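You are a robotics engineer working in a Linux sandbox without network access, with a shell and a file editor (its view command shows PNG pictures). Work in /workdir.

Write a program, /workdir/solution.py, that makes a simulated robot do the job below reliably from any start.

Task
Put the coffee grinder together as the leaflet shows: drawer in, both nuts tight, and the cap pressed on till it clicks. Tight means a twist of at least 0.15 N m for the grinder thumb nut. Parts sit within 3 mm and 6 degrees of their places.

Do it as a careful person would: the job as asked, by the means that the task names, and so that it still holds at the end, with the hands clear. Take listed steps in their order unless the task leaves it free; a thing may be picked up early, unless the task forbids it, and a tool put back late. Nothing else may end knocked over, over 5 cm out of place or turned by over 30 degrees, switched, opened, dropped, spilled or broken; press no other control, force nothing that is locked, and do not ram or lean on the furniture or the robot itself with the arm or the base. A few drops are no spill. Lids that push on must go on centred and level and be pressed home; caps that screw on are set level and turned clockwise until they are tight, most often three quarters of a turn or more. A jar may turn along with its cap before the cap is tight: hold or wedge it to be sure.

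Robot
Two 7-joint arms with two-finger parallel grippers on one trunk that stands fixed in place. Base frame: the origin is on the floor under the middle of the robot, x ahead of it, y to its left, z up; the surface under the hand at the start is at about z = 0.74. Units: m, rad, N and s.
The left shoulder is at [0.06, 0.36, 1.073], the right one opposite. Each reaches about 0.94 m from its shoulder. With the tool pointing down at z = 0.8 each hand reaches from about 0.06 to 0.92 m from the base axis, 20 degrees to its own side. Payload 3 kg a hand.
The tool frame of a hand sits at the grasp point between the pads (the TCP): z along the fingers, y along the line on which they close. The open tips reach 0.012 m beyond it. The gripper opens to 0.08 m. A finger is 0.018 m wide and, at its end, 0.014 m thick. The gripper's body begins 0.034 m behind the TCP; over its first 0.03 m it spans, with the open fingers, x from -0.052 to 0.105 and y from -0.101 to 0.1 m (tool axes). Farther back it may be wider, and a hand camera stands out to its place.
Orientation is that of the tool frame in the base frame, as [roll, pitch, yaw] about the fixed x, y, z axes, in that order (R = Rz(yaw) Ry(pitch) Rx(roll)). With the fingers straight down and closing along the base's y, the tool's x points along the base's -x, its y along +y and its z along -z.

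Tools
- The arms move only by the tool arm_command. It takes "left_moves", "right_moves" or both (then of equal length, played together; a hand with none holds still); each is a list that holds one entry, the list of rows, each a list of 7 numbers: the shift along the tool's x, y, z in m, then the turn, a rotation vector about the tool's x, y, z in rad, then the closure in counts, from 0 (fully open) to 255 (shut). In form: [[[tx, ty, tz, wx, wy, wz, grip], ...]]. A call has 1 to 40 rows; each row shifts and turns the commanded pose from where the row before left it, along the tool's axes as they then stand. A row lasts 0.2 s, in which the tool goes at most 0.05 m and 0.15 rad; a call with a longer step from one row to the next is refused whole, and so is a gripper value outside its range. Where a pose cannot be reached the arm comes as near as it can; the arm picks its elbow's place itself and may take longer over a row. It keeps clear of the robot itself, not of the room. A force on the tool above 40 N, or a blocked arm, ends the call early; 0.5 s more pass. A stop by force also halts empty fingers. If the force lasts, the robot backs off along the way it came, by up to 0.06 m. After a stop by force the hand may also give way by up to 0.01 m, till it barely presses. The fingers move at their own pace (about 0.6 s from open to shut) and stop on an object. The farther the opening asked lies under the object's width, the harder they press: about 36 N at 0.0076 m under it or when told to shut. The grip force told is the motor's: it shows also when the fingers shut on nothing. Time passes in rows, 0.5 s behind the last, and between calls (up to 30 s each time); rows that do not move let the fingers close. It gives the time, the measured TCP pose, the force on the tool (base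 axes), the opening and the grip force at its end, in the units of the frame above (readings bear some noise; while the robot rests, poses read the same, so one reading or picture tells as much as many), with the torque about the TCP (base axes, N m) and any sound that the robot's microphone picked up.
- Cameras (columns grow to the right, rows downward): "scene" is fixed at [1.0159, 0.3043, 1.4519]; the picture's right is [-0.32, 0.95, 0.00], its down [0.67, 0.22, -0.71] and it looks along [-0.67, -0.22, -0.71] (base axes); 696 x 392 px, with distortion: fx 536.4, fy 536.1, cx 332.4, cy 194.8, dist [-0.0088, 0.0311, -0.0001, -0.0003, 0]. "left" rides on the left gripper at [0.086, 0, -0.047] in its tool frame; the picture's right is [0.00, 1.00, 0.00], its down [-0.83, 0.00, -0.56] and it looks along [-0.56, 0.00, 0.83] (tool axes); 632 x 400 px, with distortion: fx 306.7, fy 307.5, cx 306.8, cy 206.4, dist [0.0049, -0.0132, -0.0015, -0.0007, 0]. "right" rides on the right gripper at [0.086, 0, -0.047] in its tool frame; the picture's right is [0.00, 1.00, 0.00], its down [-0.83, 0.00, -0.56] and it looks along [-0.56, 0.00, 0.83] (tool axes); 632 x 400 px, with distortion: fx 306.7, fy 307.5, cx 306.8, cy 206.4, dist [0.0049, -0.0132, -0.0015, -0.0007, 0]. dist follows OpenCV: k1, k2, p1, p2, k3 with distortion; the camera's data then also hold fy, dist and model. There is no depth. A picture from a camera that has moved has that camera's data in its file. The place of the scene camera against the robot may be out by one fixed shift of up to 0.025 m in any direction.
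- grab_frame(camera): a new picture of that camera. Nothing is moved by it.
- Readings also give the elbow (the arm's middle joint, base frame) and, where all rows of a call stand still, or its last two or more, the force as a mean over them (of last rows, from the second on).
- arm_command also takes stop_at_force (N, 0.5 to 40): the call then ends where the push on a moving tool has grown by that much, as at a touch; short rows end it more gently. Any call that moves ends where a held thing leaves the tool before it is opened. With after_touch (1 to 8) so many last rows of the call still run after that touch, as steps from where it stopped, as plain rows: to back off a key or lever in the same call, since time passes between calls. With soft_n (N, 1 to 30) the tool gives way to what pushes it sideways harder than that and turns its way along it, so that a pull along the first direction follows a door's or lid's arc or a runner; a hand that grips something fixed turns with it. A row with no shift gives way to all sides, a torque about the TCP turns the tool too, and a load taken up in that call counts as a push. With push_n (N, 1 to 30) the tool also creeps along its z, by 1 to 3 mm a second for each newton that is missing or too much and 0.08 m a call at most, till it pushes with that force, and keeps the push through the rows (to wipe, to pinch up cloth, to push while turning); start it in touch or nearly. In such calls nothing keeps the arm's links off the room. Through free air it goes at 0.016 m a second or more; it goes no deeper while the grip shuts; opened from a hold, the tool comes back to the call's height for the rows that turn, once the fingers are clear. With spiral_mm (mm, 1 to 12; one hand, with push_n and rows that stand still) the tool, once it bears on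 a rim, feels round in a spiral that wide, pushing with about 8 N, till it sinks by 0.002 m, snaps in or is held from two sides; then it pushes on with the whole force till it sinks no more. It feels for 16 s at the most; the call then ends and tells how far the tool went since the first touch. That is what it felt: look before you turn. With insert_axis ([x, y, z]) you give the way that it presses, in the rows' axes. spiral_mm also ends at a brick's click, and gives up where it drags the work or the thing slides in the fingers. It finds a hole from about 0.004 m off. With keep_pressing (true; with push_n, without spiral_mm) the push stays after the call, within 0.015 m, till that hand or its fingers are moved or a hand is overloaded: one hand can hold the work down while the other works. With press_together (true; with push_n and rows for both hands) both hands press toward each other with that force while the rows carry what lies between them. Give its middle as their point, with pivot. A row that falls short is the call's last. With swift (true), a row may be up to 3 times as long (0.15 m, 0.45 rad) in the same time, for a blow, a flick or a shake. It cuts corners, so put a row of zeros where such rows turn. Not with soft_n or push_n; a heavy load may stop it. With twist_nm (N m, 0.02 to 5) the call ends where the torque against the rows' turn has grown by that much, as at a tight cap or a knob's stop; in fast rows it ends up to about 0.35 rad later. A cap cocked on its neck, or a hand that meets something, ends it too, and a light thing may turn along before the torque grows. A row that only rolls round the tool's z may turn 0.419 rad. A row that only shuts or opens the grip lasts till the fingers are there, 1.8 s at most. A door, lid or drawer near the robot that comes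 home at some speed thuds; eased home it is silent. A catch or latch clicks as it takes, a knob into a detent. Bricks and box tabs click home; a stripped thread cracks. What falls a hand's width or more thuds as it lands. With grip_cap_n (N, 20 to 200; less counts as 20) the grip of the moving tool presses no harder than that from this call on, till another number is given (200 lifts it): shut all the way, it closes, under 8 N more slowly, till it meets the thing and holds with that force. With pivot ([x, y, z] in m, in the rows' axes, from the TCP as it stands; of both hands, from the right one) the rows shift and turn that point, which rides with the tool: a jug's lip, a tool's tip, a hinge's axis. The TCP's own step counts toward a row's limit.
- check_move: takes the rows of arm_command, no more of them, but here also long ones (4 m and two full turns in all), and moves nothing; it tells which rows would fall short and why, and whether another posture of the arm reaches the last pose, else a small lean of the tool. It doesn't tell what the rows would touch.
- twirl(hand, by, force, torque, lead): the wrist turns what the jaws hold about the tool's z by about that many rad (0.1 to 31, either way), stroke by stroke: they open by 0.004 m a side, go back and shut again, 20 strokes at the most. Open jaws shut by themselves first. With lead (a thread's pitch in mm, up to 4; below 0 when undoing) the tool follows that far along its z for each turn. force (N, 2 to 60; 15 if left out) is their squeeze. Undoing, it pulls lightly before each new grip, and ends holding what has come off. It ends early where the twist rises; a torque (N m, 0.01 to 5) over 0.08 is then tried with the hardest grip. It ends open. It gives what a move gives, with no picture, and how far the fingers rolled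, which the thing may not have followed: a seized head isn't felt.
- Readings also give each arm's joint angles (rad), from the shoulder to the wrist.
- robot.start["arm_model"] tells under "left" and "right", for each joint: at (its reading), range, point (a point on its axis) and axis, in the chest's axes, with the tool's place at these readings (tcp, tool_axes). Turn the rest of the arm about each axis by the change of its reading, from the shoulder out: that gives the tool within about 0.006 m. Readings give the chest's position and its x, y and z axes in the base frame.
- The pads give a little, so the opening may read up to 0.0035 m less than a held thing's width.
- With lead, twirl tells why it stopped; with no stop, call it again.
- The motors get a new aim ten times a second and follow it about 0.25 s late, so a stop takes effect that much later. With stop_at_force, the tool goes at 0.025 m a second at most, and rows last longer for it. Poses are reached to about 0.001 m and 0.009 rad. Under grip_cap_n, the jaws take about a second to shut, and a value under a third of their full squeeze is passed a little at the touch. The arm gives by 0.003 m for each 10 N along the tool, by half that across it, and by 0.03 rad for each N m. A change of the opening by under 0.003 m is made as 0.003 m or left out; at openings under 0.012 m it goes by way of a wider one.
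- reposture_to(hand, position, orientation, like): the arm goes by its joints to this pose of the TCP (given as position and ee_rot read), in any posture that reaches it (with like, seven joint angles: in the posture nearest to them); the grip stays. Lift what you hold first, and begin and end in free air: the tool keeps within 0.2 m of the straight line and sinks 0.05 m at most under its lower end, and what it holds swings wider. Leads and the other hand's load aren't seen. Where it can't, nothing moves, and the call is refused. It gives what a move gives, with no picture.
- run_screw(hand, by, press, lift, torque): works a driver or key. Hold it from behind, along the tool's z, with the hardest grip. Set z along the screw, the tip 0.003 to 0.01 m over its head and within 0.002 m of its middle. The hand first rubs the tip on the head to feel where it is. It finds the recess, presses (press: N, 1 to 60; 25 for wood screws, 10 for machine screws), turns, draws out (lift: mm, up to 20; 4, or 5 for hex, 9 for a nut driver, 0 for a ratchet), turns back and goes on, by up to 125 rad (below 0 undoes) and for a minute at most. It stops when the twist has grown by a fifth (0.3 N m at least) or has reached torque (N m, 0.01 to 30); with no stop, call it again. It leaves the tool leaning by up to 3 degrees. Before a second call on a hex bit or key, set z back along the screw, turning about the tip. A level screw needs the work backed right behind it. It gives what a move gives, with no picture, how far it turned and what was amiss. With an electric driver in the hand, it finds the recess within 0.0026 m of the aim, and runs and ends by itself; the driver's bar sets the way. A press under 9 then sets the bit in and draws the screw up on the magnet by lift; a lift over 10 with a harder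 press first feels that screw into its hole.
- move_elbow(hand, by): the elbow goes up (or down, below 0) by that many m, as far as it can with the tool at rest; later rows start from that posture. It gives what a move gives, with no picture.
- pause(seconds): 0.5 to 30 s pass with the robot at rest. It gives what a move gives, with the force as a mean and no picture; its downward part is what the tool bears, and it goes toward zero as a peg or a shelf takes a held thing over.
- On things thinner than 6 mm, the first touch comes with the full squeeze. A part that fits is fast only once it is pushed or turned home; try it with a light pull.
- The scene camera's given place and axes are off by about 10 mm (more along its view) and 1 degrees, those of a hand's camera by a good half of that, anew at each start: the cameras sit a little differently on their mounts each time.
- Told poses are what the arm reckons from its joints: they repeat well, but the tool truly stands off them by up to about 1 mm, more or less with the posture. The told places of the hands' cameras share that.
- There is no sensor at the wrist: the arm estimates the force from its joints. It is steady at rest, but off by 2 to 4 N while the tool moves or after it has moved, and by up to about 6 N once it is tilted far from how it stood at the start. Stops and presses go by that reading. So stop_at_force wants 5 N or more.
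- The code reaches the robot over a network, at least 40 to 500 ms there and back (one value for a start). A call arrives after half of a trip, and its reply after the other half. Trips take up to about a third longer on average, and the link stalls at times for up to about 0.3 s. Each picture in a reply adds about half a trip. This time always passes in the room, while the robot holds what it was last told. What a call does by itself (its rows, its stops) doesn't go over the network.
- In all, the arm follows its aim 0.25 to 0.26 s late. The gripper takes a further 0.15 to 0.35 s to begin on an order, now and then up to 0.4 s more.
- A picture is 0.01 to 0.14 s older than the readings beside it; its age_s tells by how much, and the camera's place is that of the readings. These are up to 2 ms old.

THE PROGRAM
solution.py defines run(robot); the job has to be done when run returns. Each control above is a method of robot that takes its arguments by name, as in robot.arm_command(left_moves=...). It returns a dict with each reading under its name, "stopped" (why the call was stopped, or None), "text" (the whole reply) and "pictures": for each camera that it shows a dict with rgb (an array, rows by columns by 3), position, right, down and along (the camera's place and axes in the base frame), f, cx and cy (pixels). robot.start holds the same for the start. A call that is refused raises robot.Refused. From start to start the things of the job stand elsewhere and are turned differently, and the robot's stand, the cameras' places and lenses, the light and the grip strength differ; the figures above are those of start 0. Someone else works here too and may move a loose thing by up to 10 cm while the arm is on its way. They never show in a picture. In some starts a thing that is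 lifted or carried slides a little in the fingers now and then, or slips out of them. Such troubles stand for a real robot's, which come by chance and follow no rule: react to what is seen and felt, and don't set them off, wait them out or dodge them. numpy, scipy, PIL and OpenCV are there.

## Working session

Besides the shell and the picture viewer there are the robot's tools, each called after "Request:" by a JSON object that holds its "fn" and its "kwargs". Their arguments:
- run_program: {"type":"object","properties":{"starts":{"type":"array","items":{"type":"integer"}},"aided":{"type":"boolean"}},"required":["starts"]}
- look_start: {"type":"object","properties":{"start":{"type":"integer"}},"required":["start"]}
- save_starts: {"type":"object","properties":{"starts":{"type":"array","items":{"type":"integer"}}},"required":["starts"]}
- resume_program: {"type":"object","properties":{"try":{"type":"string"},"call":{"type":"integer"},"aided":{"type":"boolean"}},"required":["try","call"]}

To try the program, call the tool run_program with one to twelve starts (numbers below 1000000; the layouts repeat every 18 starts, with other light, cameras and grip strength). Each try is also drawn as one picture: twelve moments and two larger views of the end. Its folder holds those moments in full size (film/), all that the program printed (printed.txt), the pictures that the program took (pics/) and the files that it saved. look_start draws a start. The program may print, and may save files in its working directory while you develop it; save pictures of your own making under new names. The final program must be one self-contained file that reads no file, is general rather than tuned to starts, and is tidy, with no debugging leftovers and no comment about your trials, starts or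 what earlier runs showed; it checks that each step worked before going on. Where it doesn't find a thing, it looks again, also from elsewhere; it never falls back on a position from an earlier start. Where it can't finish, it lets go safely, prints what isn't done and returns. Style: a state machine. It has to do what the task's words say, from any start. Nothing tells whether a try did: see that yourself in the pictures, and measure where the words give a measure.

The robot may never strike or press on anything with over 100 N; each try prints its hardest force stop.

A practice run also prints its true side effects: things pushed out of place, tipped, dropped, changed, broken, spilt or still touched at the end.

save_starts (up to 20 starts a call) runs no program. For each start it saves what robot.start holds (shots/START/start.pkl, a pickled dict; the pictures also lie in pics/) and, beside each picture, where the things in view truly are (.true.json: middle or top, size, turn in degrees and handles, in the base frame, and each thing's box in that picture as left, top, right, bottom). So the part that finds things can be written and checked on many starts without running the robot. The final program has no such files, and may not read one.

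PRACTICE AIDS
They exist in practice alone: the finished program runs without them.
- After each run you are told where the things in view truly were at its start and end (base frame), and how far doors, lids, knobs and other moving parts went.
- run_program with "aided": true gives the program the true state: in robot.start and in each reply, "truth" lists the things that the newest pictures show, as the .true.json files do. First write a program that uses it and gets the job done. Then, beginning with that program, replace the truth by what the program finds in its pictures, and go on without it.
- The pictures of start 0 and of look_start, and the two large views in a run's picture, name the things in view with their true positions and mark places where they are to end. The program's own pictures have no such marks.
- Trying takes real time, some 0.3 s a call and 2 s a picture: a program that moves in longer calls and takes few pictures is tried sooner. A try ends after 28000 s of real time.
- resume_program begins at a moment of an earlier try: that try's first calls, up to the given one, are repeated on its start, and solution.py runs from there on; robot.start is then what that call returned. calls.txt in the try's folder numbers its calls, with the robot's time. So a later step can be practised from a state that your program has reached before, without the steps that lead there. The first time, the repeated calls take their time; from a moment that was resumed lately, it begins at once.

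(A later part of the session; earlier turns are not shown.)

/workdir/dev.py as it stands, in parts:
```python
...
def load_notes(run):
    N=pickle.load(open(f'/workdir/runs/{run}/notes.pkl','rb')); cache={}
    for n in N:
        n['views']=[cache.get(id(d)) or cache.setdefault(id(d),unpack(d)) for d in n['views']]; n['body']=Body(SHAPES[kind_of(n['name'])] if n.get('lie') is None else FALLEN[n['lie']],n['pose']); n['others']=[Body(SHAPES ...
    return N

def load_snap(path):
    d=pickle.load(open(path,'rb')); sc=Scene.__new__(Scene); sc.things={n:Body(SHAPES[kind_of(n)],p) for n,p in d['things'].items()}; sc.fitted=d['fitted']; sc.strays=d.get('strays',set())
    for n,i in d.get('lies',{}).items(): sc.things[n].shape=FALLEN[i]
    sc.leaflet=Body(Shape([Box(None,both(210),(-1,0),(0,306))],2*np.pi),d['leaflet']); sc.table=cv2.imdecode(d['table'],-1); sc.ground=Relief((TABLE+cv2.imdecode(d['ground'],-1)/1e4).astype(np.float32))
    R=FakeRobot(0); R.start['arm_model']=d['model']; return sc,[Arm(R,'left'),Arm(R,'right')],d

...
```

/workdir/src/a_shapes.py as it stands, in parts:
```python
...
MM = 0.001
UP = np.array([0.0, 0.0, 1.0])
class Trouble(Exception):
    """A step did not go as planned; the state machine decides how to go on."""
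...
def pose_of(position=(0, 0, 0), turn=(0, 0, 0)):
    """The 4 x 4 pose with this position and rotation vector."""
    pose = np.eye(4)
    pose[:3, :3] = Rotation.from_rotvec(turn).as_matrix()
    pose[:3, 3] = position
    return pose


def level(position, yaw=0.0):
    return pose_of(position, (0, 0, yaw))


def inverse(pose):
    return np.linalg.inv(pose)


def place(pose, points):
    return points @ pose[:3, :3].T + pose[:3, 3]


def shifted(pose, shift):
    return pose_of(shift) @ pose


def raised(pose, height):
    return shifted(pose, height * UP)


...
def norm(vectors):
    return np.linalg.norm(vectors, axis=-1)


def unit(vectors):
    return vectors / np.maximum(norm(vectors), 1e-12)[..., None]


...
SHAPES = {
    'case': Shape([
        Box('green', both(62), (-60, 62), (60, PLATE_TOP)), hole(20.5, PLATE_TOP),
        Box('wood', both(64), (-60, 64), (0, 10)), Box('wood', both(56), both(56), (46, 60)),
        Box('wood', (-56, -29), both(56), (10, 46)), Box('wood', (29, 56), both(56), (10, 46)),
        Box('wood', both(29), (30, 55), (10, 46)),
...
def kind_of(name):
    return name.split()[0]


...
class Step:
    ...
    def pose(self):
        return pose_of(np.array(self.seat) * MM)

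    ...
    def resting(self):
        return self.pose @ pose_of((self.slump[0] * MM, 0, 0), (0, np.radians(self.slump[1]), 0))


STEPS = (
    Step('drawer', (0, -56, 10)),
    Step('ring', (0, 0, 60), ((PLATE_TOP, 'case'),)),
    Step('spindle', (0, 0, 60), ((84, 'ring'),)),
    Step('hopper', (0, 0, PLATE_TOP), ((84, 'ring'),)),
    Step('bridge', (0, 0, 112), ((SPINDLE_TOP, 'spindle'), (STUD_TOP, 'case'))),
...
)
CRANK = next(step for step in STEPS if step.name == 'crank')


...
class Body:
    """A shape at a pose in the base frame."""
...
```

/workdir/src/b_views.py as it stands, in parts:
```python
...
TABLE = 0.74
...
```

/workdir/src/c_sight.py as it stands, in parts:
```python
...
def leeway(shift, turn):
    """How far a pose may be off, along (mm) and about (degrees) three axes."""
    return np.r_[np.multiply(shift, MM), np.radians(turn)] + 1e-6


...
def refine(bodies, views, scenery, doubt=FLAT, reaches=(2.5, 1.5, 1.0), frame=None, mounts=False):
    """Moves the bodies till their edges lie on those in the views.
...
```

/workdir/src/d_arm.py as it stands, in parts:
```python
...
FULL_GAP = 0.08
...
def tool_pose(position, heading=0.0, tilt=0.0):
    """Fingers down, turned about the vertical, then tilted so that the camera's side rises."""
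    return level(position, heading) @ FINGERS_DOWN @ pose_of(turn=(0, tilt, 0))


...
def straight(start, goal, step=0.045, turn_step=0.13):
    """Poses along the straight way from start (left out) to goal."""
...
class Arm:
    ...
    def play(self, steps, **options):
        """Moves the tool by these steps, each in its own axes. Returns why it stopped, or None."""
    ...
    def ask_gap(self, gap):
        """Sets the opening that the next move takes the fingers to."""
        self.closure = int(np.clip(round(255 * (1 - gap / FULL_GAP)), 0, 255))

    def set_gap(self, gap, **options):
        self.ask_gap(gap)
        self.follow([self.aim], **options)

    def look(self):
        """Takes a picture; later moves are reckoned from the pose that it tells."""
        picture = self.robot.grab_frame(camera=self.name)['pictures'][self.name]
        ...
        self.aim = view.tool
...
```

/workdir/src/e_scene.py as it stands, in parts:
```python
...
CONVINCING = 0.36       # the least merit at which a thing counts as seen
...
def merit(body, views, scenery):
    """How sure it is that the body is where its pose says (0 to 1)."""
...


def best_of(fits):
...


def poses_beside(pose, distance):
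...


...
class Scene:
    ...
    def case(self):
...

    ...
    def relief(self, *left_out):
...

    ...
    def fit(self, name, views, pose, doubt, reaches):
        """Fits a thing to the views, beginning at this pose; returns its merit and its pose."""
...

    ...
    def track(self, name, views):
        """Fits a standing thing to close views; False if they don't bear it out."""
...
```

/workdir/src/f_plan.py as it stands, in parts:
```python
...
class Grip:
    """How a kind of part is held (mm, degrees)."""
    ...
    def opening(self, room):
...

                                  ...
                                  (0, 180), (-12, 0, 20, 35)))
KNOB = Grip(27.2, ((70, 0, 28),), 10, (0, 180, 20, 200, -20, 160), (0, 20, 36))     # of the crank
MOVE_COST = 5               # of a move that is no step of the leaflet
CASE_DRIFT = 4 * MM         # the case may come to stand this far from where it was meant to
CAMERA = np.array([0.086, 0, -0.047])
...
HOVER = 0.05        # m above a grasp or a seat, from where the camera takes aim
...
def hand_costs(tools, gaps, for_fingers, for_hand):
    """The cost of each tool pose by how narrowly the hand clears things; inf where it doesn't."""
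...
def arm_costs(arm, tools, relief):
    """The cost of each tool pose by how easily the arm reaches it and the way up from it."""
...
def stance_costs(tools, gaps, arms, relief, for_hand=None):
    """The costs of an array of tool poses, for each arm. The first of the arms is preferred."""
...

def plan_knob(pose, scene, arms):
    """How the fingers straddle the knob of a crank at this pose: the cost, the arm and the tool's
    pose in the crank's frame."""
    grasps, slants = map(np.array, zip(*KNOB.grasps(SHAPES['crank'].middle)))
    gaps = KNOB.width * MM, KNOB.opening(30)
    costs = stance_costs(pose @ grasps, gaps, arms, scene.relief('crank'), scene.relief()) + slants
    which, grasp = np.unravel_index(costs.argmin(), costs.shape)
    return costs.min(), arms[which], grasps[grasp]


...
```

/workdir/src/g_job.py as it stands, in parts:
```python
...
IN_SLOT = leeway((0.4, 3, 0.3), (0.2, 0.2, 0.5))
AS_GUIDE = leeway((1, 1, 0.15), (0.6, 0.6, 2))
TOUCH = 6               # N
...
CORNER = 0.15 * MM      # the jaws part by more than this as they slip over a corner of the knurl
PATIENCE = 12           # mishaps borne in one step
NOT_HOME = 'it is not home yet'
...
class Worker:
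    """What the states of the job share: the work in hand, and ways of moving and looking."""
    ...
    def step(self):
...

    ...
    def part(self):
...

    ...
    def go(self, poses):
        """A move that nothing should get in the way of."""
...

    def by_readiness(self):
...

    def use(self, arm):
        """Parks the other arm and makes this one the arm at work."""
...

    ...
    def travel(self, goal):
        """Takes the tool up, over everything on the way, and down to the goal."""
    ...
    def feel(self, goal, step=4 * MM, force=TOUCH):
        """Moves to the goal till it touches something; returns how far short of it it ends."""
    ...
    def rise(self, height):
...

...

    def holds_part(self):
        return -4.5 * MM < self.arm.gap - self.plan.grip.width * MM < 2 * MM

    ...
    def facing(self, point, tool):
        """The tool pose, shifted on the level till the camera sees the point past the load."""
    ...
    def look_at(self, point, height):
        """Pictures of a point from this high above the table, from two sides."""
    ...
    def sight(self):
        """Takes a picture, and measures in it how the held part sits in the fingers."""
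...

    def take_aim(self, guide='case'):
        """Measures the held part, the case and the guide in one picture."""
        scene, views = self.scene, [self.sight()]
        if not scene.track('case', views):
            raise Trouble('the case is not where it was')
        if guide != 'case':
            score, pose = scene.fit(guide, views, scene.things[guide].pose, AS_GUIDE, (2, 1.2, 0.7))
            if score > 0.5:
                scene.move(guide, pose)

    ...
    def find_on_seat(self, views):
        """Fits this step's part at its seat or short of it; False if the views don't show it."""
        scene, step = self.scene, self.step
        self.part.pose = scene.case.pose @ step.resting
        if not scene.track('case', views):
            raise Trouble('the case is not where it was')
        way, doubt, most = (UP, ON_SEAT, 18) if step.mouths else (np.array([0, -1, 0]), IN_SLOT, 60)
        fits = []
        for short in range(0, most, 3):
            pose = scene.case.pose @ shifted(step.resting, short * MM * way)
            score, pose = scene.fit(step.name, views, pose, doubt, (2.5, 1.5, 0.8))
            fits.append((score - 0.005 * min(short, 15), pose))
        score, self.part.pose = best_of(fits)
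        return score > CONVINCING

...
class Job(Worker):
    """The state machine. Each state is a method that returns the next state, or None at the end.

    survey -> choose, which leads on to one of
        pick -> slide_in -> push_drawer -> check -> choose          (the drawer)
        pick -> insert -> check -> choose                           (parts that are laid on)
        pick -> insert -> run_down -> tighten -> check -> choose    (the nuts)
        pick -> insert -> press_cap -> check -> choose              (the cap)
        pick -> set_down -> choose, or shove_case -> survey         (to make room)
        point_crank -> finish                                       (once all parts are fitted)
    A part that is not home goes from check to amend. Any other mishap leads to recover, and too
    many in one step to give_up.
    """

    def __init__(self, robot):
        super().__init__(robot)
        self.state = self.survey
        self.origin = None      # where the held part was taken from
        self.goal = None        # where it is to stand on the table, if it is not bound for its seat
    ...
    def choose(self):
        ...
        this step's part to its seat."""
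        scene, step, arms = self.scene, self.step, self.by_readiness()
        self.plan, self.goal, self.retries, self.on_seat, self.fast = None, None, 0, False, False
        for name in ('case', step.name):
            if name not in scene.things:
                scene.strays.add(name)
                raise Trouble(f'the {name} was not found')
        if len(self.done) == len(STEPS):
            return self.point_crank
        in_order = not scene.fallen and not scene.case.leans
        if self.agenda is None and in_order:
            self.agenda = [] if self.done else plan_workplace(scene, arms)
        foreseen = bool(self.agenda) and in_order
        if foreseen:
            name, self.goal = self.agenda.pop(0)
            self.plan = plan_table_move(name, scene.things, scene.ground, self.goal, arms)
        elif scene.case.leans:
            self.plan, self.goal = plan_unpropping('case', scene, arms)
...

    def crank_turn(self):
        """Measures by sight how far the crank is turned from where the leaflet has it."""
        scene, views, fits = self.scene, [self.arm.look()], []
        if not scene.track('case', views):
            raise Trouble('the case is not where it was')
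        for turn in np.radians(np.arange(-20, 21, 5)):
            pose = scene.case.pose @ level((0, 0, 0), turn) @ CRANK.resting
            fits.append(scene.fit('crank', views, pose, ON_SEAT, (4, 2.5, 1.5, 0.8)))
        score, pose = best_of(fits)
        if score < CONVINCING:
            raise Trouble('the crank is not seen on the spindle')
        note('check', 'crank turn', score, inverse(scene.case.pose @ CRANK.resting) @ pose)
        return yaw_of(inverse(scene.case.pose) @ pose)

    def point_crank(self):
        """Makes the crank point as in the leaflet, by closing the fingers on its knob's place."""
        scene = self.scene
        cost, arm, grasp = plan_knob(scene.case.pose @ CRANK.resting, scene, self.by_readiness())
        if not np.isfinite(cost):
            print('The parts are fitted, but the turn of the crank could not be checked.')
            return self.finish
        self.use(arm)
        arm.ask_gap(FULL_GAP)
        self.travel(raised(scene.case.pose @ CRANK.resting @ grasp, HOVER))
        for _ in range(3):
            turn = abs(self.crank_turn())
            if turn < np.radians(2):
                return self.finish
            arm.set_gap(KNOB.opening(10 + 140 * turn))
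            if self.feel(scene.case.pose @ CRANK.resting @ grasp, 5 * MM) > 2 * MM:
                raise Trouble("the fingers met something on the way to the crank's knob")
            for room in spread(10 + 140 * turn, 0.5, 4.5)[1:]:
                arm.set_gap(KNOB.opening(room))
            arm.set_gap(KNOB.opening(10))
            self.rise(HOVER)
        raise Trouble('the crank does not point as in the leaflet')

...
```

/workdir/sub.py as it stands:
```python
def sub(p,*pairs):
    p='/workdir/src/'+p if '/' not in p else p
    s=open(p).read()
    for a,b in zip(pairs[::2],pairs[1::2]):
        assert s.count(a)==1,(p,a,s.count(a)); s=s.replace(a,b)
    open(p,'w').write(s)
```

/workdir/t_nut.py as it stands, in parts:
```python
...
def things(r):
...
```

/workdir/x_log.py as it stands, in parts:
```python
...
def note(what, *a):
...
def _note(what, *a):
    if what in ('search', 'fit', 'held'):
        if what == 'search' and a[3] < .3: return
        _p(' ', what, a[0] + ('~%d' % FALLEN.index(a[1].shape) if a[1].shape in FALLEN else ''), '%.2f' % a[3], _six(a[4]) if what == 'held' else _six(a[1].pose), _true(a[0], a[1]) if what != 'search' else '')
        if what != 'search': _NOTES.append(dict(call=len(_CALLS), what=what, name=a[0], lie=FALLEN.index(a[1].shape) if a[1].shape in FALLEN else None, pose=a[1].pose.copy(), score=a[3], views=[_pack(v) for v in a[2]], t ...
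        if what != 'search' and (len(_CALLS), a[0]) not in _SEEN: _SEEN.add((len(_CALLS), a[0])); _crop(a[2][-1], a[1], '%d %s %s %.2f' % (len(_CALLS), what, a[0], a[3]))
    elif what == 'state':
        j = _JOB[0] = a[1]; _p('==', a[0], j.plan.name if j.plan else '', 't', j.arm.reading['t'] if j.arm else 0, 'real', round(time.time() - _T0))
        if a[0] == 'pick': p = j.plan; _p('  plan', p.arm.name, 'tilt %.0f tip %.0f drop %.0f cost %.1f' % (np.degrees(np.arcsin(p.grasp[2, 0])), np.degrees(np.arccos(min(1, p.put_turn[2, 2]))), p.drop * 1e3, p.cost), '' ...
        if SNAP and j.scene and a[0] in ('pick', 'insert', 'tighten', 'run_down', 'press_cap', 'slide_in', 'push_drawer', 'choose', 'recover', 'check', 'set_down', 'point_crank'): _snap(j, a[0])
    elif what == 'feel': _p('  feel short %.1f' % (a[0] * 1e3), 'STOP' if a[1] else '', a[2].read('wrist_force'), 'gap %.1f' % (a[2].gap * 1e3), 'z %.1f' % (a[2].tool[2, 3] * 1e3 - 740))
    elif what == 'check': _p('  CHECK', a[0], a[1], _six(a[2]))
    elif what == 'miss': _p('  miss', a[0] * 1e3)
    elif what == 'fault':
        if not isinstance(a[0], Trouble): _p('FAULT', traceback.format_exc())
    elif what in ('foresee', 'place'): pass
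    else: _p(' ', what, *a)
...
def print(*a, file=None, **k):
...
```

```bash
cd /workdir; cat > t_ts.py <<'P'
import pickle,sys,re,numpy as np
np.set_printoptions(precision=1,suppress=True)
for r in sys.argv[1:]:
    C=pickle.load(open(f'runs/{r}/calls.pkl','rb')); S={}
    for l in open(f'runs/{r}/log.txt'):
        m=re.match(r'(\d+) == (\w+) (\D*\d?) t ',l)
        if m: S[int(m.group(1))]=m.group(2)+' '+m.group(3)
    print(r); last=None; st=''; on=False
    for i,c in enumerate(C):
        st=S.get(i,st); on|=st.startswith('insert spacer')
        if not c or not c[2].get('truth') or not on: continue
        T=c[2]['truth']; T=T['things'] if isinstance(T,dict) else T; D={t['name']:t for t in T}
        if 'grinder case' not in D: continue
        k=D['grinder case']; y=np.radians(k['yaw']); R=np.array([[np.cos(y),np.sin(y)],[-np.sin(y),np.cos(y)]])
        s=''
        for n in ('grinding ring','green bridge','grinder spindle','grinder crank','red dome cap'):
            if n in D:
                p=R@(np.array(D[n]['centre'])-k['centre'])[:2]*1e3+[0,2]
                s+=' %s %5.1f %5.1f t%d'%(n.split()[-1],*p,D[n]['tilt']) if abs(p).max()<45 and D[n]['centre'][2]<.907 and D[n]['centre'][2]>.8 else ''
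        if s!=last: print('  ',i+1,'%-18s'%st,s)
        last=s
P
python3 t_ts.py 032_start116 031_start109 031_start117 031_start114 031_start115
```

```text
032_start116
   368 insert spacer       bridge  -0.1   0.0 t0 spindle   0.9   0.9 t0
   369 insert spacer       ring  -0.1   0.0 t0 bridge  -0.1   0.0 t0 spindle   0.9   0.9 t0
   379 pick crank          bridge  -0.1   0.0 t0 spindle   0.9   0.9 t0
   389 insert crank        ring  -0.1   0.0 t0 bridge  -0.1   0.0 t0 spindle   0.9   0.9 t0
   394 insert crank        ring  -0.1   0.0 t0 bridge  -0.1   0.0 t0 spindle   0.9   0.9 t0 crank  37.0   1.1 t0
   395 insert crank        ring  -0.1   0.0 t0 bridge  -0.1   0.0 t0 spindle   0.9   0.9 t1 crank  39.0   1.0 t5
   412 insert cap          ring  -0.1   0.0 t0 bridge  -0.1   0.0 t0 spindle   0.9  -0.0 t1 crank  38.9  -0.0 t5
   413 insert cap          ring  -0.1   0.0 t0 bridge  -0.1   0.0 t0 spindle   0.9  -0.0 t1 crank  38.9  -0.0 t5 cap   1.9  -0.1 t1
   418 press_cap cap       ring  -0.1   0.0 t0 bridge  -0.1   0.0 t0 spindle  -0.1   1.0 t2 crank  39.0   1.0 t4 cap   2.0   1.9 t2
   419 press_cap cap       ring  -1.1   0.1 t0 bridge  -0.1   0.0 t0 spindle   0.9   0.9 t2 crank  40.0   0.9 t5 cap   3.0   1.8 t2
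031_start109
   305 insert spacer       ring  -0.9  -0.0 t0 bridge   0.1   0.0 t0 spindle  -0.9  -0.0 t0
   311 insert spacer       ring  -0.9  -0.0 t0 bridge   0.1   0.0 t0 spindle  -0.9  -0.0 t1
   312 insert spacer       ring  -0.9  -0.0 t0 bridge   0.1   0.0 t0 spindle  -0.9  -0.0 t0
   329 insert crank        ring  -0.9  -0.0 t0 bridge   0.1   0.0 t0 spindle  -0.9  -0.0 t0 crank  37.1   0.9 t1
   330 insert crank        ring  -0.9  -0.0 t0 bridge   0.1   0.0 t0 spindle   0.1   0.0 t2 crank  39.1   1.0 t5
   346 insert cap          ring  -0.9  -0.0 t0 bridge   0.1   0.0 t0 spindle   0.1   0.0 t2 crank  40.1   1.1 t5
   347 insert cap          ring  -0.9  -0.0 t0 bridge   0.1   0.0 t0 spindle   0.1   0.0 t2 crank  40.1   1.1 t6
   348 insert cap          ring  -0.8  -1.0 t0 bridge   0.1   0.0 t0 spindle   0.1   0.0 t3 crank  39.9   5.1 t6 cap   3.0   2.2 t3
   349 insert cap          ring  -0.8  -1.0 t0 bridge   0.1   0.0 t0 spindle   0.1   0.0 t3 crank  39.9   5.1 t6 cap   2.9   3.2 t3
   350 insert cap          ring  -0.8  -1.0 t0 bridge   0.1   0.0 t0 spindle   0.1   1.0 t3 crank  39.9   5.1 t6 cap   2.9   3.2 t3
   351 insert cap          ring  -0.8  -1.0 t0 bridge   0.1   0.0 t0 spindle   0.1   0.0 t3 crank  39.9   5.1 t6 cap   1.9   3.1 t3
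   355 press_cap cap       ring  -0.8  -1.0 t0 bridge   0.1   0.0 t0 spindle   0.1   0.0 t3 crank  39.9   5.1 t6 cap   2.9   3.2 t3
   356 press_cap cap       ring  -0.8  -1.0 t0 bridge   0.1   0.0 t0 spindle   0.1   1.0 t3 crank  39.9   5.1 t5 cap   2.0   2.1 t3
   365 point_crank         ring  -0.8  -1.0 t0 bridge   0.1   0.0 t0 spindle   0.1   1.0 t3 crank  39.9   4.1 t5 cap   3.0   2.2 t3
   366 point_crank         ring  -0.8  -1.0 t0 bridge   0.1   0.0 t0 spindle   0.1   1.0 t3 crank  40.0   3.1 t5 cap   3.0   2.2 t3
   367 point_crank         ring  -0.8  -1.0 t0 bridge   0.1   0.0 t0 spindle   0.1   1.0 t3 crank  40.0   2.1 t5 cap   3.0   2.2 t3
   368 point_crank         ring  -0.8  -1.0 t0 bridge   0.1   0.0 t0 spindle   0.1   1.0 t3 crank  40.1   1.1 t5 cap   2.0   2.1 t3
031_start117
   327 insert spacer       ring   0.2   0.0 t0 bridge   0.2   0.0 t0 spindle   0.3  -1.0 t0
   365 insert crank        ring   0.2   0.0 t0 bridge   0.2   0.0 t0 spindle   0.2   0.0 t0
   366 insert crank        ring   0.2   0.0 t0 bridge   0.2   0.0 t0 spindle   0.2   0.0 t0 crank  37.4  -0.1 t0
   367 insert crank        ring  -0.8  -0.1 t0 bridge   0.2   0.0 t0 spindle   0.3  -1.0 t2 crank  39.5  -0.9 t6
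   384 insert cap          ring  -0.8  -0.1 t0 bridge   0.2   0.0 t0 spindle   0.3  -1.0 t2 crank  39.5  -0.9 t6 cap   2.3  -0.8 t2
   388 press_cap cap       ring  -0.8  -0.1 t0 bridge   0.2   0.0 t0 spindle   0.3  -1.0 t2 crank  39.6  -1.9 t6 cap   2.3  -0.8 t2
   389 press_cap cap       ring  -0.8  -0.1 t0 bridge   0.2   0.0 t0 spindle   0.2   0.0 t2 crank  39.4   0.1 t4 cap   2.1   1.2 t2
   390 press_cap cap       ring  -0.8  -0.1 t0 bridge   0.2   0.0 t0 spindle   0.2   0.0 t2 crank  39.4   0.1 t5 cap   2.1   1.2 t2
031_start114
   342 insert spacer       ring  -0.3  -1.2 t0 bridge  -1.2  -0.8 t0 spindle  -1.2  -0.8 t0
   366 insert crank        ring  -0.3  -1.2 t0 bridge  -1.2  -0.8 t0 spindle  -0.3  -1.2 t0
   367 insert crank        ring  -0.3  -1.2 t0 bridge  -1.2  -0.8 t0 spindle  -0.3  -1.2 t0 crank  36.9  -0.6 t0
   368 insert crank        ring  -0.3  -1.2 t0 bridge  -1.2  -0.8 t0 spindle  -0.3  -1.2 t1 crank  37.8  -1.0 t5
   387 insert cap          ring  -1.2  -0.8 t0 bridge  -1.2  -0.8 t0 spindle  -0.3  -1.2 t1 crank  37.8  -1.0 t6 cap   1.1  -0.6 t1
   392 press_cap cap       ring  -1.2  -0.8 t0 bridge  -1.2  -0.8 t0 spindle  -0.3  -1.2 t2 crank  37.8  -1.0 t4 cap   0.7  -1.5 t2
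   393 press_cap cap       ring  -1.2  -0.8 t0 bridge  -1.2  -0.8 t0 spindle  -0.3  -1.2 t2 crank  37.8  -1.0 t5 cap   0.7  -1.5 t2
031_start115
   362 insert spacer       ring  -0.1   1.0 t0 bridge  -0.1   1.0 t0 spindle  -0.3   0.0 t0
   387 insert crank        ring  -0.1   1.0 t0 bridge  -0.1   1.0 t0 spindle  -0.3   0.0 t0 crank  35.9  -1.0 t0
   388 insert crank        ring  -0.1   1.0 t0 bridge  -0.1   1.0 t0 spindle  -0.1   1.0 t1 crank  38.2   0.7 t5
   405 insert cap          ring  -0.1   1.0 t0 bridge  -0.1   1.0 t0 spindle  -0.1   1.0 t1 crank  38.2   0.7 t5 cap   1.8   0.7 t1
   409 press_cap cap       ring  -0.1   1.0 t0 bridge  -0.1   1.0 t0 spindle  -0.1   1.0 t1 crank  38.3   1.7 t5 cap   1.8   0.7 t1
   410 press_cap cap       ring  -1.1   1.1 t0 bridge  -0.1   1.0 t0 spindle  -1.3   0.2 t1 crank  37.2   0.8 t3 cap  -0.3   0.0 t1
   411 press_cap cap       ring  -1.1   1.1 t0 bridge  -0.1   1.0 t0 spindle  -0.3   0.0 t1 crank  38.2   0.7 t3 cap   0.7  -0.1 t1
```

```bash
cd /workdir; cat > t_cap.py <<'P'
from dev import *
for run in ['032_start116','031_start114','031_start117','031_start111','031_start109','031_start115','027_start77','027_start83','027_start84','027_start86','028_start11','030_start16']:
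    N=load_notes(run); C=pickle.load(open(f'runs/{run}/calls.pkl','rb'))
    L=[n for n in N if n['what']=='fit' and n['name'] in('cap','crank') and 'cap' in n['things'] and n['things']['cap'][2,3]>TABLE+.14]
    calls=sorted({n['call'] for n in L if n['name']=='cap'})[-1:]; calls+=[c for c in sorted({n['call'] for n in L}) if c>calls[0]][:1]
    out=''
    for c in calls:
        n=[n for n in L if n['call']==c][-1]; views=n['views'][-1:]; case=n['things']['case']
        others=[Body(SHAPES[kind_of(k)],p) for k,p in n['things'].items() if k!='cap']
        fits=[]
        for d in ((0,0),(0,2),(0,-2),(2,0),(-2,0)):
            b=Body(SHAPES['cap'],case@STEPS[-1].resting@pose_of((d[0]*MM,d[1]*MM,0))); refine([b],views,others,leeway((3,3,.2),(.5,.5,3)),(2.5,1.5,.8)); fits.append((merit(b,views,others),b))
        s,b=best_of(fits); cam=place(inverse(case),views[0].pose[:3,3])*1e3
        out+='  %d %.2f %s (%s) cam %s'%(c,s,np.round(place(inverse(case),b.middle)*1e3,1),np.round(place(inverse(case),fits[0][1].middle)[:2]*1e3,1),np.round(cam))
    T=C[calls[0]-1][2]['truth']; T=T['things'] if isinstance(T,dict) else T; D={t['name']:t for t in T}; k=D['grinder case']; y=np.radians(k['yaw']); R=np.array([[np.cos(y),np.sin(y)],[-np.sin(y),np.cos(y)]])
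    print(run[-3:],np.round(R@(np.array(D['red dome cap']['centre'])-k['centre'])[:2]*1e3+[0,2],1),'t',D['grinder spindle']['tilt'],out)
P
OMP_NUM_THREADS=1 python3 - < t_cap.py; sed -n '/^def tool_pose/,/^def /p;/^def finger_boxes/,/^$/p' src/*.py
```

```text
116 [3.  1.8] t 2   421 0.92 [  2.3   2.  165. ] ([2.2 1.9]) cam [-10. -85. 261.]  423 0.80 [  2.1   1.9 165.1] ([2.  1.9]) cam [ -5. -27. 272.]
114 [ 0.7 -1.5] t 2   395 0.95 [  0.9  -1.8 165. ] ([ 0.9 -1.8]) cam [ 52.  66. 262.]  397 0.85 [ -0.   -2.3 165. ] ([ 0.6 -2.2]) cam [157.  33. 261.]
117 [2.1 1.2] t 2   392 0.90 [  2.8   0.6 165. ] ([2.8 0.6]) cam [-77. -30. 268.]  394 0.83 [  2.7   0.9 165. ] ([2.7 0.9]) cam [ -2. -31. 278.]
111 [1.2 0.1] t 2   511 0.97 [  2.1   0.5 165. ] ([2.1 0.5]) cam [-78.  -6. 256.]  514 0.84 [  1.8   0.7 165. ] ([1.8 0.7]) cam [ -4.   3. 267.]
109 [2.  2.1] t 3   359 0.85 [  2.7   2.6 165. ] ([2.7 2.6]) cam [-76.   1. 255.]  361 0.88 [  2.5   2.6 165. ] ([1.9 0.5]) cam [ -1.   3. 266.]
115 [ 0.7 -0.1] t 1   413 0.90 [  0.5  -0.8 165. ] ([ 0.5 -0.7]) cam [ 34.  75. 267.]  415 0.85 [  2.2  -0.3 165. ] ([ 1.6 -0.4]) cam [159.  26. 267.]
t77 [-0.4  0. ] t 1   388 0.89 [ -0.2   0.7 165. ] ([-0.1  0.6]) cam [-10. -80. 253.]  390 0.83 [ -0.6   0.8 165.1] ([-0.6  0.8]) cam [  2. -34. 265.]
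t83 [1.9 1.3] t 1   421 0.96 [  1.6   1.9 165. ] ([1.6 1.9]) cam [-29. -81. 262.]  423 0.97 [  1.5   1.9 165. ] ([1.5 1.9]) cam [-10. -29. 273.]
t84 [1.9 0.8] t 2   342 0.94 [  1.4   0.3 165. ] ([1.4 0.3]) cam [-27. -82. 257.]  344 0.92 [  1.6   0.4 165. ] ([1.6 0.4]) cam [ -5. -31. 269.]
t86 [ 0.7 -1.1] t 1   412 0.84 [  0.6  -0.9 165. ] ([ 0.9 -1.2]) cam [ 73. -43. 257.]  414 0.76 [  2.6  -0.9 165. ] ([ 2.6 -0.8]) cam [159. -30. 258.]
t11 [ 1.4 -1.7] t 2   470 0.94 [  2.1  -2.2 165. ] ([ 2.2 -2.3]) cam [ -8.  75. 262.]  472 0.91 [  2.   -1.4 165.1] ([ 2.  -1.3]) cam [  4.  29. 273.]
t16 [1.9 0.8] t 1   432 0.90 [  1.6   1.7 165. ] ([1.6 1.7]) cam [-11. -83. 253.]  434 0.93 [  1.8   1.8 165.1] ([1.8 1.8]) cam [ -6. -28. 264.]
def finger_boxes(gap, grown=0.0):
    """The two fingers at this opening, in the tool frame, grown by so many mm."""
    inner = gap / MM / 2
    sections = (9, 14, -5, 12), (10, 20, -13, -5), (11, 27, -34, -13)
    return [Box(None, both(half + grown), (side * (inner - grown), side * (inner + thick + grown)),
                (back, front + grown))
            for side in (-1, 1) for half, thick, back, front in sections]

def tool_pose(position, heading=0.0, tilt=0.0):
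    """Fingers down, turned about the vertical, then tilted so that the camera's side rises."""
    return level(position, heading) @ FINGERS_DOWN @ pose_of(turn=(0, tilt, 0))


def heading_of(tool):
```

```bash
cd /workdir; cat src/d_arm.py
```

```text
# ---------------------------------------------------------------------------------------------
# The arms
# ---------------------------------------------------------------------------------------------

FULL_GAP = 0.08
BERTH = 0.3         # m that a hand keeps from the other arm's shoulder, unless it is low down
STRETCHED = 0.6     # rad of the elbow
FINGERS_DOWN = pose_of(turn=(0, np.pi, 0))


def tool_pose(position, heading=0.0, tilt=0.0):
    """Fingers down, turned about the vertical, then tilted so that the camera's side rises."""
    return level(position, heading) @ FINGERS_DOWN @ pose_of(turn=(0, tilt, 0))


def heading_of(tool):
    return np.arctan2(-tool[..., 0, 1], tool[..., 1, 1])


def straight(start, goal, step=0.045, turn_step=0.13):
    """Poses along the straight way from start (left out) to goal."""
    turn = turn_of(inverse(start) @ goal)
    shift = goal[:3, 3] - start[:3, 3]
    count = int(np.ceil(max(norm(shift) / step, norm(turn) / turn_step, 1e-6)))
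    return [shifted(start, share * shift) @ pose_of(turn=share * turn)
            for share in np.arange(1, count + 1) / count]


def steps_through(poses):
    """Steps, each short enough for one row, that lead from the first pose through the others."""
    stages = poses[:1]
    for pose in poses[1:]:
        stages += straight(stages[-1], pose, 0.049, 0.148)
    return [inverse(a) @ b for a, b in zip(stages, stages[1:])]


class Arm:
    """One arm: its kinematics, the pose last asked of it, its fingers and its camera."""

    def __init__(self, robot, name):
        self.robot, self.name = robot, name
        self.side = 1 if name == 'left' else -1
        self.reading = robot.start
        model = robot.start['arm_model'][name]
        chest = pose_of(robot.start['chest position'])
        chest[:3, :3] = np.transpose(robot.start['chest axes'])
        self.home, self.limits = np.array(model['at']), np.array(model['range'])
        self.pivots = place(chest, np.array(model['point']))
        self.axes = unit(np.array(model['axis']) @ chest[:3, :3].T)
        self.twists = np.zeros((7, 4, 4))
        self.twists[:, :3, :3] = np.cross(np.eye(3), self.axes[:, None])
        self.twists[:, :3, 3] = np.cross(self.pivots, self.axes)
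        self.home_tool = chest @ pose_of(
            model['tcp'], Rotation.from_matrix(np.transpose(model['tool_axes'])).as_rotvec())
        self.shoulder = self.pivots[0]
        self.neighbour = self.shoulder[:2] * [1, -1]
        self.shunned = []       # tool poses at which something went wrong
        self.eye = Eye()
        self.aim = self.tool
        self.closure = 0
        self.heard = ''

    def read(self, quantity):
        return np.array(self.reading[f'{self.name}_{quantity}'], float)

    @property
    def tool(self):
        turn = Rotation.from_euler('xyz', self.read('ee_rot')).as_rotvec()
        return pose_of(self.read('position'), turn)

    @property
    def gap(self):
        return float(self.read('finger_gap'))

    def forward(self, joints):
        """Tool poses, joint pivots and joint axes for rows of joint angles."""
        angles = (joints - self.home).T[..., None, None]
        twists = self.twists[:, None]
        links = np.eye(4) + np.sin(angles) * twists + (1 - np.cos(angles)) * (twists @ twists)
        chain = np.stack(list(itertools.accumulate(links, np.matmul)), 1)
        pivots = (chain[..., :3, :3] @ self.pivots[..., None])[..., 0] + chain[..., :3, 3]
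        axes = (chain[..., :3, :3] @ self.axes[..., None])[..., 0]
        return chain[:, -1] @ self.home_tool, pivots, axes

    def polar(self, tools):
        """Bearing and distance of the wrist from the shoulder, and the wrist's roll."""
        wrist = tools[..., :2, 3] - 0.2 * tools[..., :2, 2] - self.shoulder[:2]
        bearing = np.arctan2(wrist[..., 1], wrist[..., 0])
        roll, middle = self.side * (heading_of(tools) - bearing), self.limits[6].mean()
        return bearing, norm(wrist), middle + wrap(roll - middle)

    def solve(self, tools):
        """Elbow-up joint angles for tool poses, and their room to the joints' limits."""
        bearing, _, roll = self.polar(tools)
        joints = np.tile([0, 0, 0, 2.0, 0, 1.1, 0], (len(tools), 1))
        joints[:, 0], joints[:, 6] = -self.side * bearing, roll
        for _ in range(22):
            reached, pivots, axes = self.forward(joints)
            turn = Rotation.from_matrix(tools[:, :3, :3] @ reached[:, :3, :3].transpose(0, 2, 1))
            error = np.c_[tools[:, :3, 3] - reached[:, :3, 3], 0.3 * turn.as_rotvec()]
            if norm(error).max() < 0.5 * MM:
                break
            slopes = np.dstack([np.cross(axes, reached[:, None, :3, 3] - pivots), 0.3 * axes])
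            step = error * np.minimum(1, 0.06 / np.maximum(norm(error), 1e-9))[:, None]
            square = slopes.transpose(0, 2, 1) @ slopes + 2e-4 * np.eye(6)
            joints += (slopes @ np.linalg.solve(square, step[..., None]))[..., 0]
        room = np.minimum(joints - self.limits[:, 0], self.limits[:, 1] - joints).min(1)
        room = np.minimum(room, joints[:, 3] - STRETCHED)
        return joints, np.where(norm(error) < MM, room, -1)

    def porches(self, tools):
        """The tool poses; those beside the other arm's base are drawn up and away from it."""
        ahead, aside = (tools[:, :2, 3] - self.neighbour).T
        cramped = np.hypot(ahead, aside) < BERTH
        tools = tools.copy()
        tools[cramped, 1, 3] = self.neighbour[1] + self.side * np.sqrt(BERTH**2 - ahead[cramped]**2)
        tools[cramped, 2, 3] = np.maximum(tools[cramped, 2, 3], TABLE + 0.22)
        return tools

    def swing(self, start, goal):
        """Poses from start to goal on an arc about the shoulder, rolling the way the wrist can."""
        ends = np.array([start, goal])
        bearing, distance, roll = self.polar(ends)
        headings = bearing + self.side * roll
        leans = [level((0, 0, 0), -heading) @ end for heading, end in zip(headings, ends)]
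        lean = turn_of(inverse(leans[0]) @ leans[1])
        length = norm(goal[:3, 3] - start[:3, 3]) + 0.2 * norm(lean) + 0.05 * np.ptp(bearing)
        turning = np.hypot(np.diff(headings)[0], norm(lean))
        poses = []
        for share in spread(0, 1, 1 / max(length / 0.04, turning / 0.13, 1))[1:]:
            mix = np.array([1 - share, share])
            pose = level((0, 0, 0), mix @ headings) @ leans[0] @ pose_of(turn=share * lean)
            out = mix @ distance * np.array([np.cos(mix @ bearing), np.sin(mix @ bearing)])
            pose[:3, 3] = [*(self.shoulder[:2] + out + 0.2 * pose[:2, 2]), mix @ ends[:, 2, 3]]
            poses.append(pose)
        return poses

    def within_reach(self, tools, floors):
        """The tool poses; those that would stretch the arm sink toward their floors."""
        tools = tools.copy()
        while True:
            high = (self.solve(tools)[0][:, 3] < STRETCHED) & (tools[:, 2, 3] > floors)
            if not high.any():
                return tools
            tools[high, 2, 3] = np.maximum(tools[high, 2, 3] - 0.015, floors[high])

    def call(self, control, **options):
        """Works one of the robot's controls. Returns why it was stopped, or None."""
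        try:
            self.reading = getattr(self.robot, control)(**options)
        except self.robot.Refused as refusal:
            raise Trouble(f'{control} was refused: {refusal}') from None
        self.heard += str(self.reading.get('heard') or '')
        return self.reading['stopped']

    def command(self, steps, **options):
        rows = [[*map(float, s[:3, 3]), *map(float, turn_of(s)), self.closure] for s in steps]
        stopped = self.call('arm_command', **{self.name + '_moves': [rows]}, **options)
        self.aim = functools.reduce(np.matmul, steps, self.aim)
        return stopped

    def play(self, steps, **options):
        """Moves the tool by these steps, each in its own axes. Returns why it stopped, or None."""
        for first in range(0, len(steps), 40):
            stopped = self.command(steps[first:first + 40], **options)
            off = inverse(self.aim) @ self.tool
            if stopped:
                self.aim = self.tool
                return stopped
            if norm(off[:3, 3]) > 0.012 or norm(turn_of(off)) > 0.12:
                self.command(steps_through([self.aim, self.tool])[:40])     # takes the order back
                self.aim = self.tool
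                return 'the arm fell short'
        return None

    def follow(self, poses, **options):
        """Takes the tool through these poses. Returns why it was stopped, or None."""
        return self.play(steps_through([self.aim, *poses]), **options)

    def roll(self, angle, advance=0.0):
        """Sets the fingers as asked, then rolls the tool about its z while it advances along it."""
        count = int(abs(angle) / 0.4) + 1
        step = pose_of((0, 0, advance / count), (0, 0, angle / count))
        return self.play([np.eye(4)] + [step] * count)

    def raise_elbow(self):
        """Brings the elbow back on top, where the plans take it to be, if it has wandered."""
        _, (pivots,), _ = self.forward(self.read('joint angles')[None])
        aside = (pivots[3] - self.shoulder) @ unit(np.cross(UP, pivots[4] - self.shoulder))
        if abs(aside) > 0.035:
            with contextlib.suppress(Trouble):
                self.call('move_elbow', hand=self.name, by=0.15)
            note('elbow', round(aside, 3), self.read('joint angles'), (self.tool[:3, 3] - self.aim[:3, 3]) * 1e3, self.reading['t'])

    def square_shoulder(self):
        """Turns the shoulder to face ahead, which leaves most room before it; the tool stays."""
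        like = self.read('joint angles')
        like[[0, 2]] = 0, like[0] + like[2]
        with contextlib.suppress(Trouble):
            self.call('reposture_to', hand=self.name, position=self.read('position').tolist(),
                      orientation=self.read('ee_rot').tolist(), like=like.tolist())
        note('squared', self.read('joint angles'))
        self.aim = self.tool

    def ask_gap(self, gap):
        """Sets the opening that the next move takes the fingers to."""
        self.closure = int(np.clip(round(255 * (1 - gap / FULL_GAP)), 0, 255))

    def set_gap(self, gap, **options):
        self.ask_gap(gap)
        self.follow([self.aim], **options)

    def look(self):
        """Takes a picture; later moves are reckoned from the pose that it tells."""
        picture = self.robot.grab_frame(camera=self.name)['pictures'][self.name]
        view = View(self.eye, picture, self.tool, self.gap)
        self.aim = view.tool
        return view
```

```bash
cd /workdir; PYTHONPATH=/workdir python3 - <<'P'
from sub import sub
sub('a_shapes.py','''CRANK = next(step for step in STEPS if step.name == 'crank')
''','''CRANK, CAP = STEPS[-2:]
''')
sub('f_plan.py','''KNOB = Grip(27.2, ((70, 0, 28),), 10, (0, 180, 20, 200, -20, 160), (0, 20, 36))     # of the crank
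''','''# How the open fingers straddle the crank's knob and the cap, to nudge them.
KNOB = Grip(27.2, ((70, 0, 28),), 10, (0, 180, 20, 200, -20, 160), (0, 20, 36))
CAP_SIDES = Grip(18, ((0, 0, 8),), 3, (0, 180, 15, 195, -15, 165), (0, 20, 36))
''','''def plan_knob(pose, scene, arms):
    """How the fingers straddle the knob of a crank at this pose: the cost, the arm and the tool's
    pose in the crank's frame."""
    grasps, slants = map(np.array, zip(*KNOB.grasps(SHAPES['crank'].middle)))
    gaps = KNOB.width * MM, KNOB.opening(30)
    costs = stance_costs(pose @ grasps, gaps, arms, scene.relief('crank'), scene.relief()) + slants
''','''def plan_straddle(name, grip, pose, scene, arms):
    """How the fingers straddle a fitted part at this pose: the cost, the arm and the tool's pose
    in the part's frame."""
    grasps, slants = map(np.array, zip(*grip.grasps(SHAPES[name].middle)))
    gaps = grip.width * MM, grip.opening(32)
    costs = stance_costs(pose @ grasps, gaps, arms, scene.relief(name), scene.relief()) + slants
''')
sub('g_job.py','''AS_GUIDE = ''','''ON_SPINDLE = leeway((3, 3, 0.2), (0.5, 0.5, 3))
AS_GUIDE = ''',
'''PATIENCE = 12 ''','''NUDGE = 3 * MM          # the cap is pushed this far past the axis, through the spindle's play
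PATIENCE = 12 ''',
'''        point_crank -> finish                                       (once all parts are fitted)
''','''        centre_spindle -> point_crank -> finish                     (once all parts are fitted)
''',
'''            return self.point_crank
        in_order''','''            return self.centre_spindle
        in_order''',
'''    def crank_turn(self):
''','''    def cap_offset(self):
        """Measures by sight how far the cap is from the case's axis, in the case's frame."""
        scene = self.scene
        views = self.look_at(scene.things['cap'].middle, 0.22)
        self.track_case(views)
        score, pose = best_of([scene.fit('cap', views, start, ON_SPINDLE, (2.5, 1.5, 0.8))
                               for start in poses_beside(scene.case.pose @ CAP.pose, 1.5 * MM)])
        if score < CONVINCING:
            raise Trouble('the cap is not seen on the spindle')
        note('check', 'cap offset', score, inverse(scene.case.pose @ CAP.pose) @ pose)
        return place(inverse(scene.case.pose), pose[:3, 3]) * [1, 1, 0]

    def centre_spindle(self):
        """Nudges the cap toward the case's axis, if the spindle leans far within its play."""
        scene, off = self.scene, self.cap_offset()
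        for _ in range(3):
            if norm(off) < 2 * MM:
                break
            seat = CAP.pose @ level((0, 0, 0), np.arctan2(off[1], off[0]) - np.pi / 2)
            grasp = self.hover_over('cap', CAP_SIDES, seat)
            if grasp is None:
                break
            self.track_case([self.arm.look()])
            tool = scene.case.pose @ pose_of(off) @ grasp
            self.arm.set_gap(CAP_SIDES.opening(12))
            if self.feel(tool, 5 * MM) > 2 * MM:
                raise Trouble('the fingers met something on the way to the cap')
            way = -scene.case.pose[:3, :3] @ unit(off)
            reach = (self.arm.gap - CAP_SIDES.width * MM) / 2 + norm(off) + NUDGE
            self.feel(shifted(tool, reach * way), 1.5 * MM)
            self.go(straight(self.arm.aim, shifted(tool, norm(off) * way), 1.5 * MM))
            self.rise(0.03)
            off = self.cap_offset()
        if norm(off) > 3 * MM:
            print(f"Not done: the cap sits {norm(off) / MM:.1f} mm off the case's axis.")
        return self.point_crank

    def crank_turn(self):
''',
'''        scene = self.scene
        cost, arm, grasp = plan_knob(scene.case.pose @ CRANK.resting, scene, self.by_readiness())
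        if not np.isfinite(cost):
            print('The parts are fitted, but the turn of the crank could not be checked.')
            return self.finish
        self.use(arm)
        arm.ask_gap(FULL_GAP)
        self.travel(raised(scene.case.pose @ CRANK.resting @ grasp, HOVER))
        for _ in range(3):
''','''        grasp, arm = self.hover_over('crank', KNOB, CRANK.resting), self.arm
        if grasp is None:
            print('The parts are fitted, but the turn of the crank could not be checked.')
            return self.finish
        for _ in range(3):
''',
'''self.feel(scene.case.pose @ CRANK.resting @ grasp, 5 * MM)''','''self.feel(self.scene.case.pose @ grasp, 5 * MM)''',
'''        scene, views, fits = self.scene, [self.arm.look()], []
        if not scene.track('case', views):
            raise Trouble('the case is not where it was')
''','''        scene, views, fits = self.scene, [self.arm.look()], []
        self.track_case(views)
''',
'''        scene, views = self.scene, [self.sight()]
        if not scene.track('case', views):
            raise Trouble('the case is not where it was')
''','''        scene, views = self.scene, [self.sight()]
        self.track_case(views)
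''',
'''        self.part.pose = scene.case.pose @ step.resting
        if not scene.track('case', views):
            raise Trouble('the case is not where it was')
''','''        self.part.pose = scene.case.pose @ step.resting
        self.track_case(views)
''',
'''    def take_aim(self, guide='case'):
''','''    def track_case(self, views):
        if not self.scene.track('case', views):
            raise Trouble('the case is not where it was')

    def take_aim(self, guide='case'):
''',
'''    def holds_part(self):
''','''    def hover_over(self, name, grip, seat):
        """Brings a hand above the place where it straddles a part at this seat. Returns that place,
        like the seat in the case's frame, or None if there is no room."""
        pose = self.scene.case.pose @ seat
        cost, arm, grasp = plan_straddle(name, grip, pose, self.scene, self.by_readiness())
        if not np.isfinite(cost):
            return None
        self.use(arm)
        arm.ask_gap(FULL_GAP)
        self.travel(raised(pose @ grasp, HOVER))
        return seat @ grasp

    def holds_part(self):
''')
P
grep -n "plan_knob" *.py src/*.py | grep -v solution; sed -i "s/'set_down', 'point_crank')/'set_down', 'point_crank', 'centre_spindle')/" x_log.py
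cat > t_st.py <<'P'
from dev import *
for run in ['032_start116','031_start114','031_start117','031_start111','031_start109','031_start115','027_start77','027_start83','027_start84','027_start86','028_start11','030_start16','029_start24']:
    f=sorted(glob.glob(f'runs/{run}/snaps/*point_crank.pkl'))[0]; sc,arms,d=load_snap(f); arms=sorted(arms,key=lambda a:arms.index(a)!=d['arm']); o=''
    for a in (-90,-60,-30,0,30,60,90):
        c,arm,g=plan_straddle('cap',CAP_SIDES,sc.case.pose@CAP.pose@level((0,0,0),np.radians(a-90)),sc,arms); o+=' %.1f%s%2.0f'%(c,arm.name[0],np.degrees(np.arccos(min(1,-g[2,2]))))
    c,arm,g=plan_straddle('crank',KNOB,sc.case.pose@CRANK.resting,sc,arms)
    arm=arms[0]; w=Worker.__new__(Worker); w.scene,w.arm,w.hold=sc,arm,None
    hs=np.radians(np.arange(0,360,20)); poses=np.array([w.facing(sc.things['cap'].middle,tool_pose((TABLE+.22)*UP,h,.25)) for h in hs]); r=sc.relief(); k=arm_costs(arm,poses,r)+hand_costs(poses,(FULL_GAP,),r,r)
    print(f[5:],o,'| knob %.1f'%c,'| looks',np.isfinite(k).sum(),k.min().round(1))
print(place(inverse(sc.case.pose),place(poses[0],CAMERA))*1e3)
P
OMP_NUM_THREADS=1 python3 - < t_st.py
```

```text
t_k.py:8:    c,a,g=plan_knob(sc.case.pose@CRANK.resting,sc,arms); print(s,'%.1f'%c,a.name,np.degrees(heading_of(g)).round(),np.degrees(np.arcsin(g[2,0])).round(),end=' | ')
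032_start116/snaps/421_point_crank.pkl  1.3l 0 1.2l 0 1.2l 0 1.2l 0 1.2l 0 1.2l 0 1.3l 0 | knob 0.0 | looks 16 0.0
031_start114/snaps/395_point_crank.pkl  1.2l 0 1.2l 0 1.2l 0 1.2l 0 1.2l 0 1.2l 0 1.2l 0 | knob 0.0 | looks 16 0.0
031_start117/snaps/392_point_crank.pkl  1.2l 0 1.2l 0 1.2l 0 1.2l 0 1.2l 0 1.2l 0 1.2l 0 | knob 0.0 | looks 16 0.0
031_start111/snaps/511_point_crank.pkl  1.2r 0 1.2r 0 1.2r 0 1.3r 0 1.2r 0 1.2r 0 1.2r 0 | knob 0.0 | looks 16 0.0
031_start109/snaps/359_point_crank.pkl  1.2l 0 1.2l 0 1.2l 0 1.2l 0 1.2l 0 1.2l 0 1.2l 0 | knob 0.0 | looks 16 0.0
031_start115/snaps/413_point_crank.pkl  1.2r 0 1.2r 0 1.2r 0 1.2r 0 1.2r 0 1.3r 0 1.2r 0 | knob 0.0 | looks 16 0.0
027_start77/snaps/388_point_crank.pkl  1.2l 0 1.2l 0 1.2l 0 1.2l 0 1.2l 0 1.2l 0 1.2l 0 | knob 0.0 | looks 17 0.0
027_start83/snaps/421_point_crank.pkl  1.2l 0 1.2l 0 1.2l 0 1.2l 0 1.2l 0 1.2l 0 1.2l 0 | knob 0.0 | looks 16 0.0
027_start84/snaps/342_point_crank.pkl  1.6r20 1.2r 0 1.2r 0 1.2r 0 1.2r 0 1.2r 0 1.6r20 | knob 0.0 | looks 16 0.0
027_start86/snaps/412_point_crank.pkl  1.2l 0 1.2l 0 1.2l 0 1.2l 0 1.2l 0 1.2l 0 1.2l 0 | knob 0.0 | looks 16 0.0
028_start11/snaps/470_point_crank.pkl  1.2r 0 2.2l36 1.2r 0 1.2r 0 1.2r 0 1.2r 0 1.2r 0 | knob 0.0 | looks 16 0.0
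030_start16/snaps/432_point_crank.pkl  1.3l 0 1.2l 0 1.2l 0 1.2l 0 1.2l 0 1.2l 0 1.3l 0 | knob 0.0 | looks 16 0.0
029_start24/snaps/466_point_crank.pkl  1.2l 0 1.2l 0 1.2l 0 1.2l 0 1.2l 0 1.2l 0 1.2l 0 | knob 0.0 | looks 16 0.0
[ 12.49 -24.22 286.93]
```

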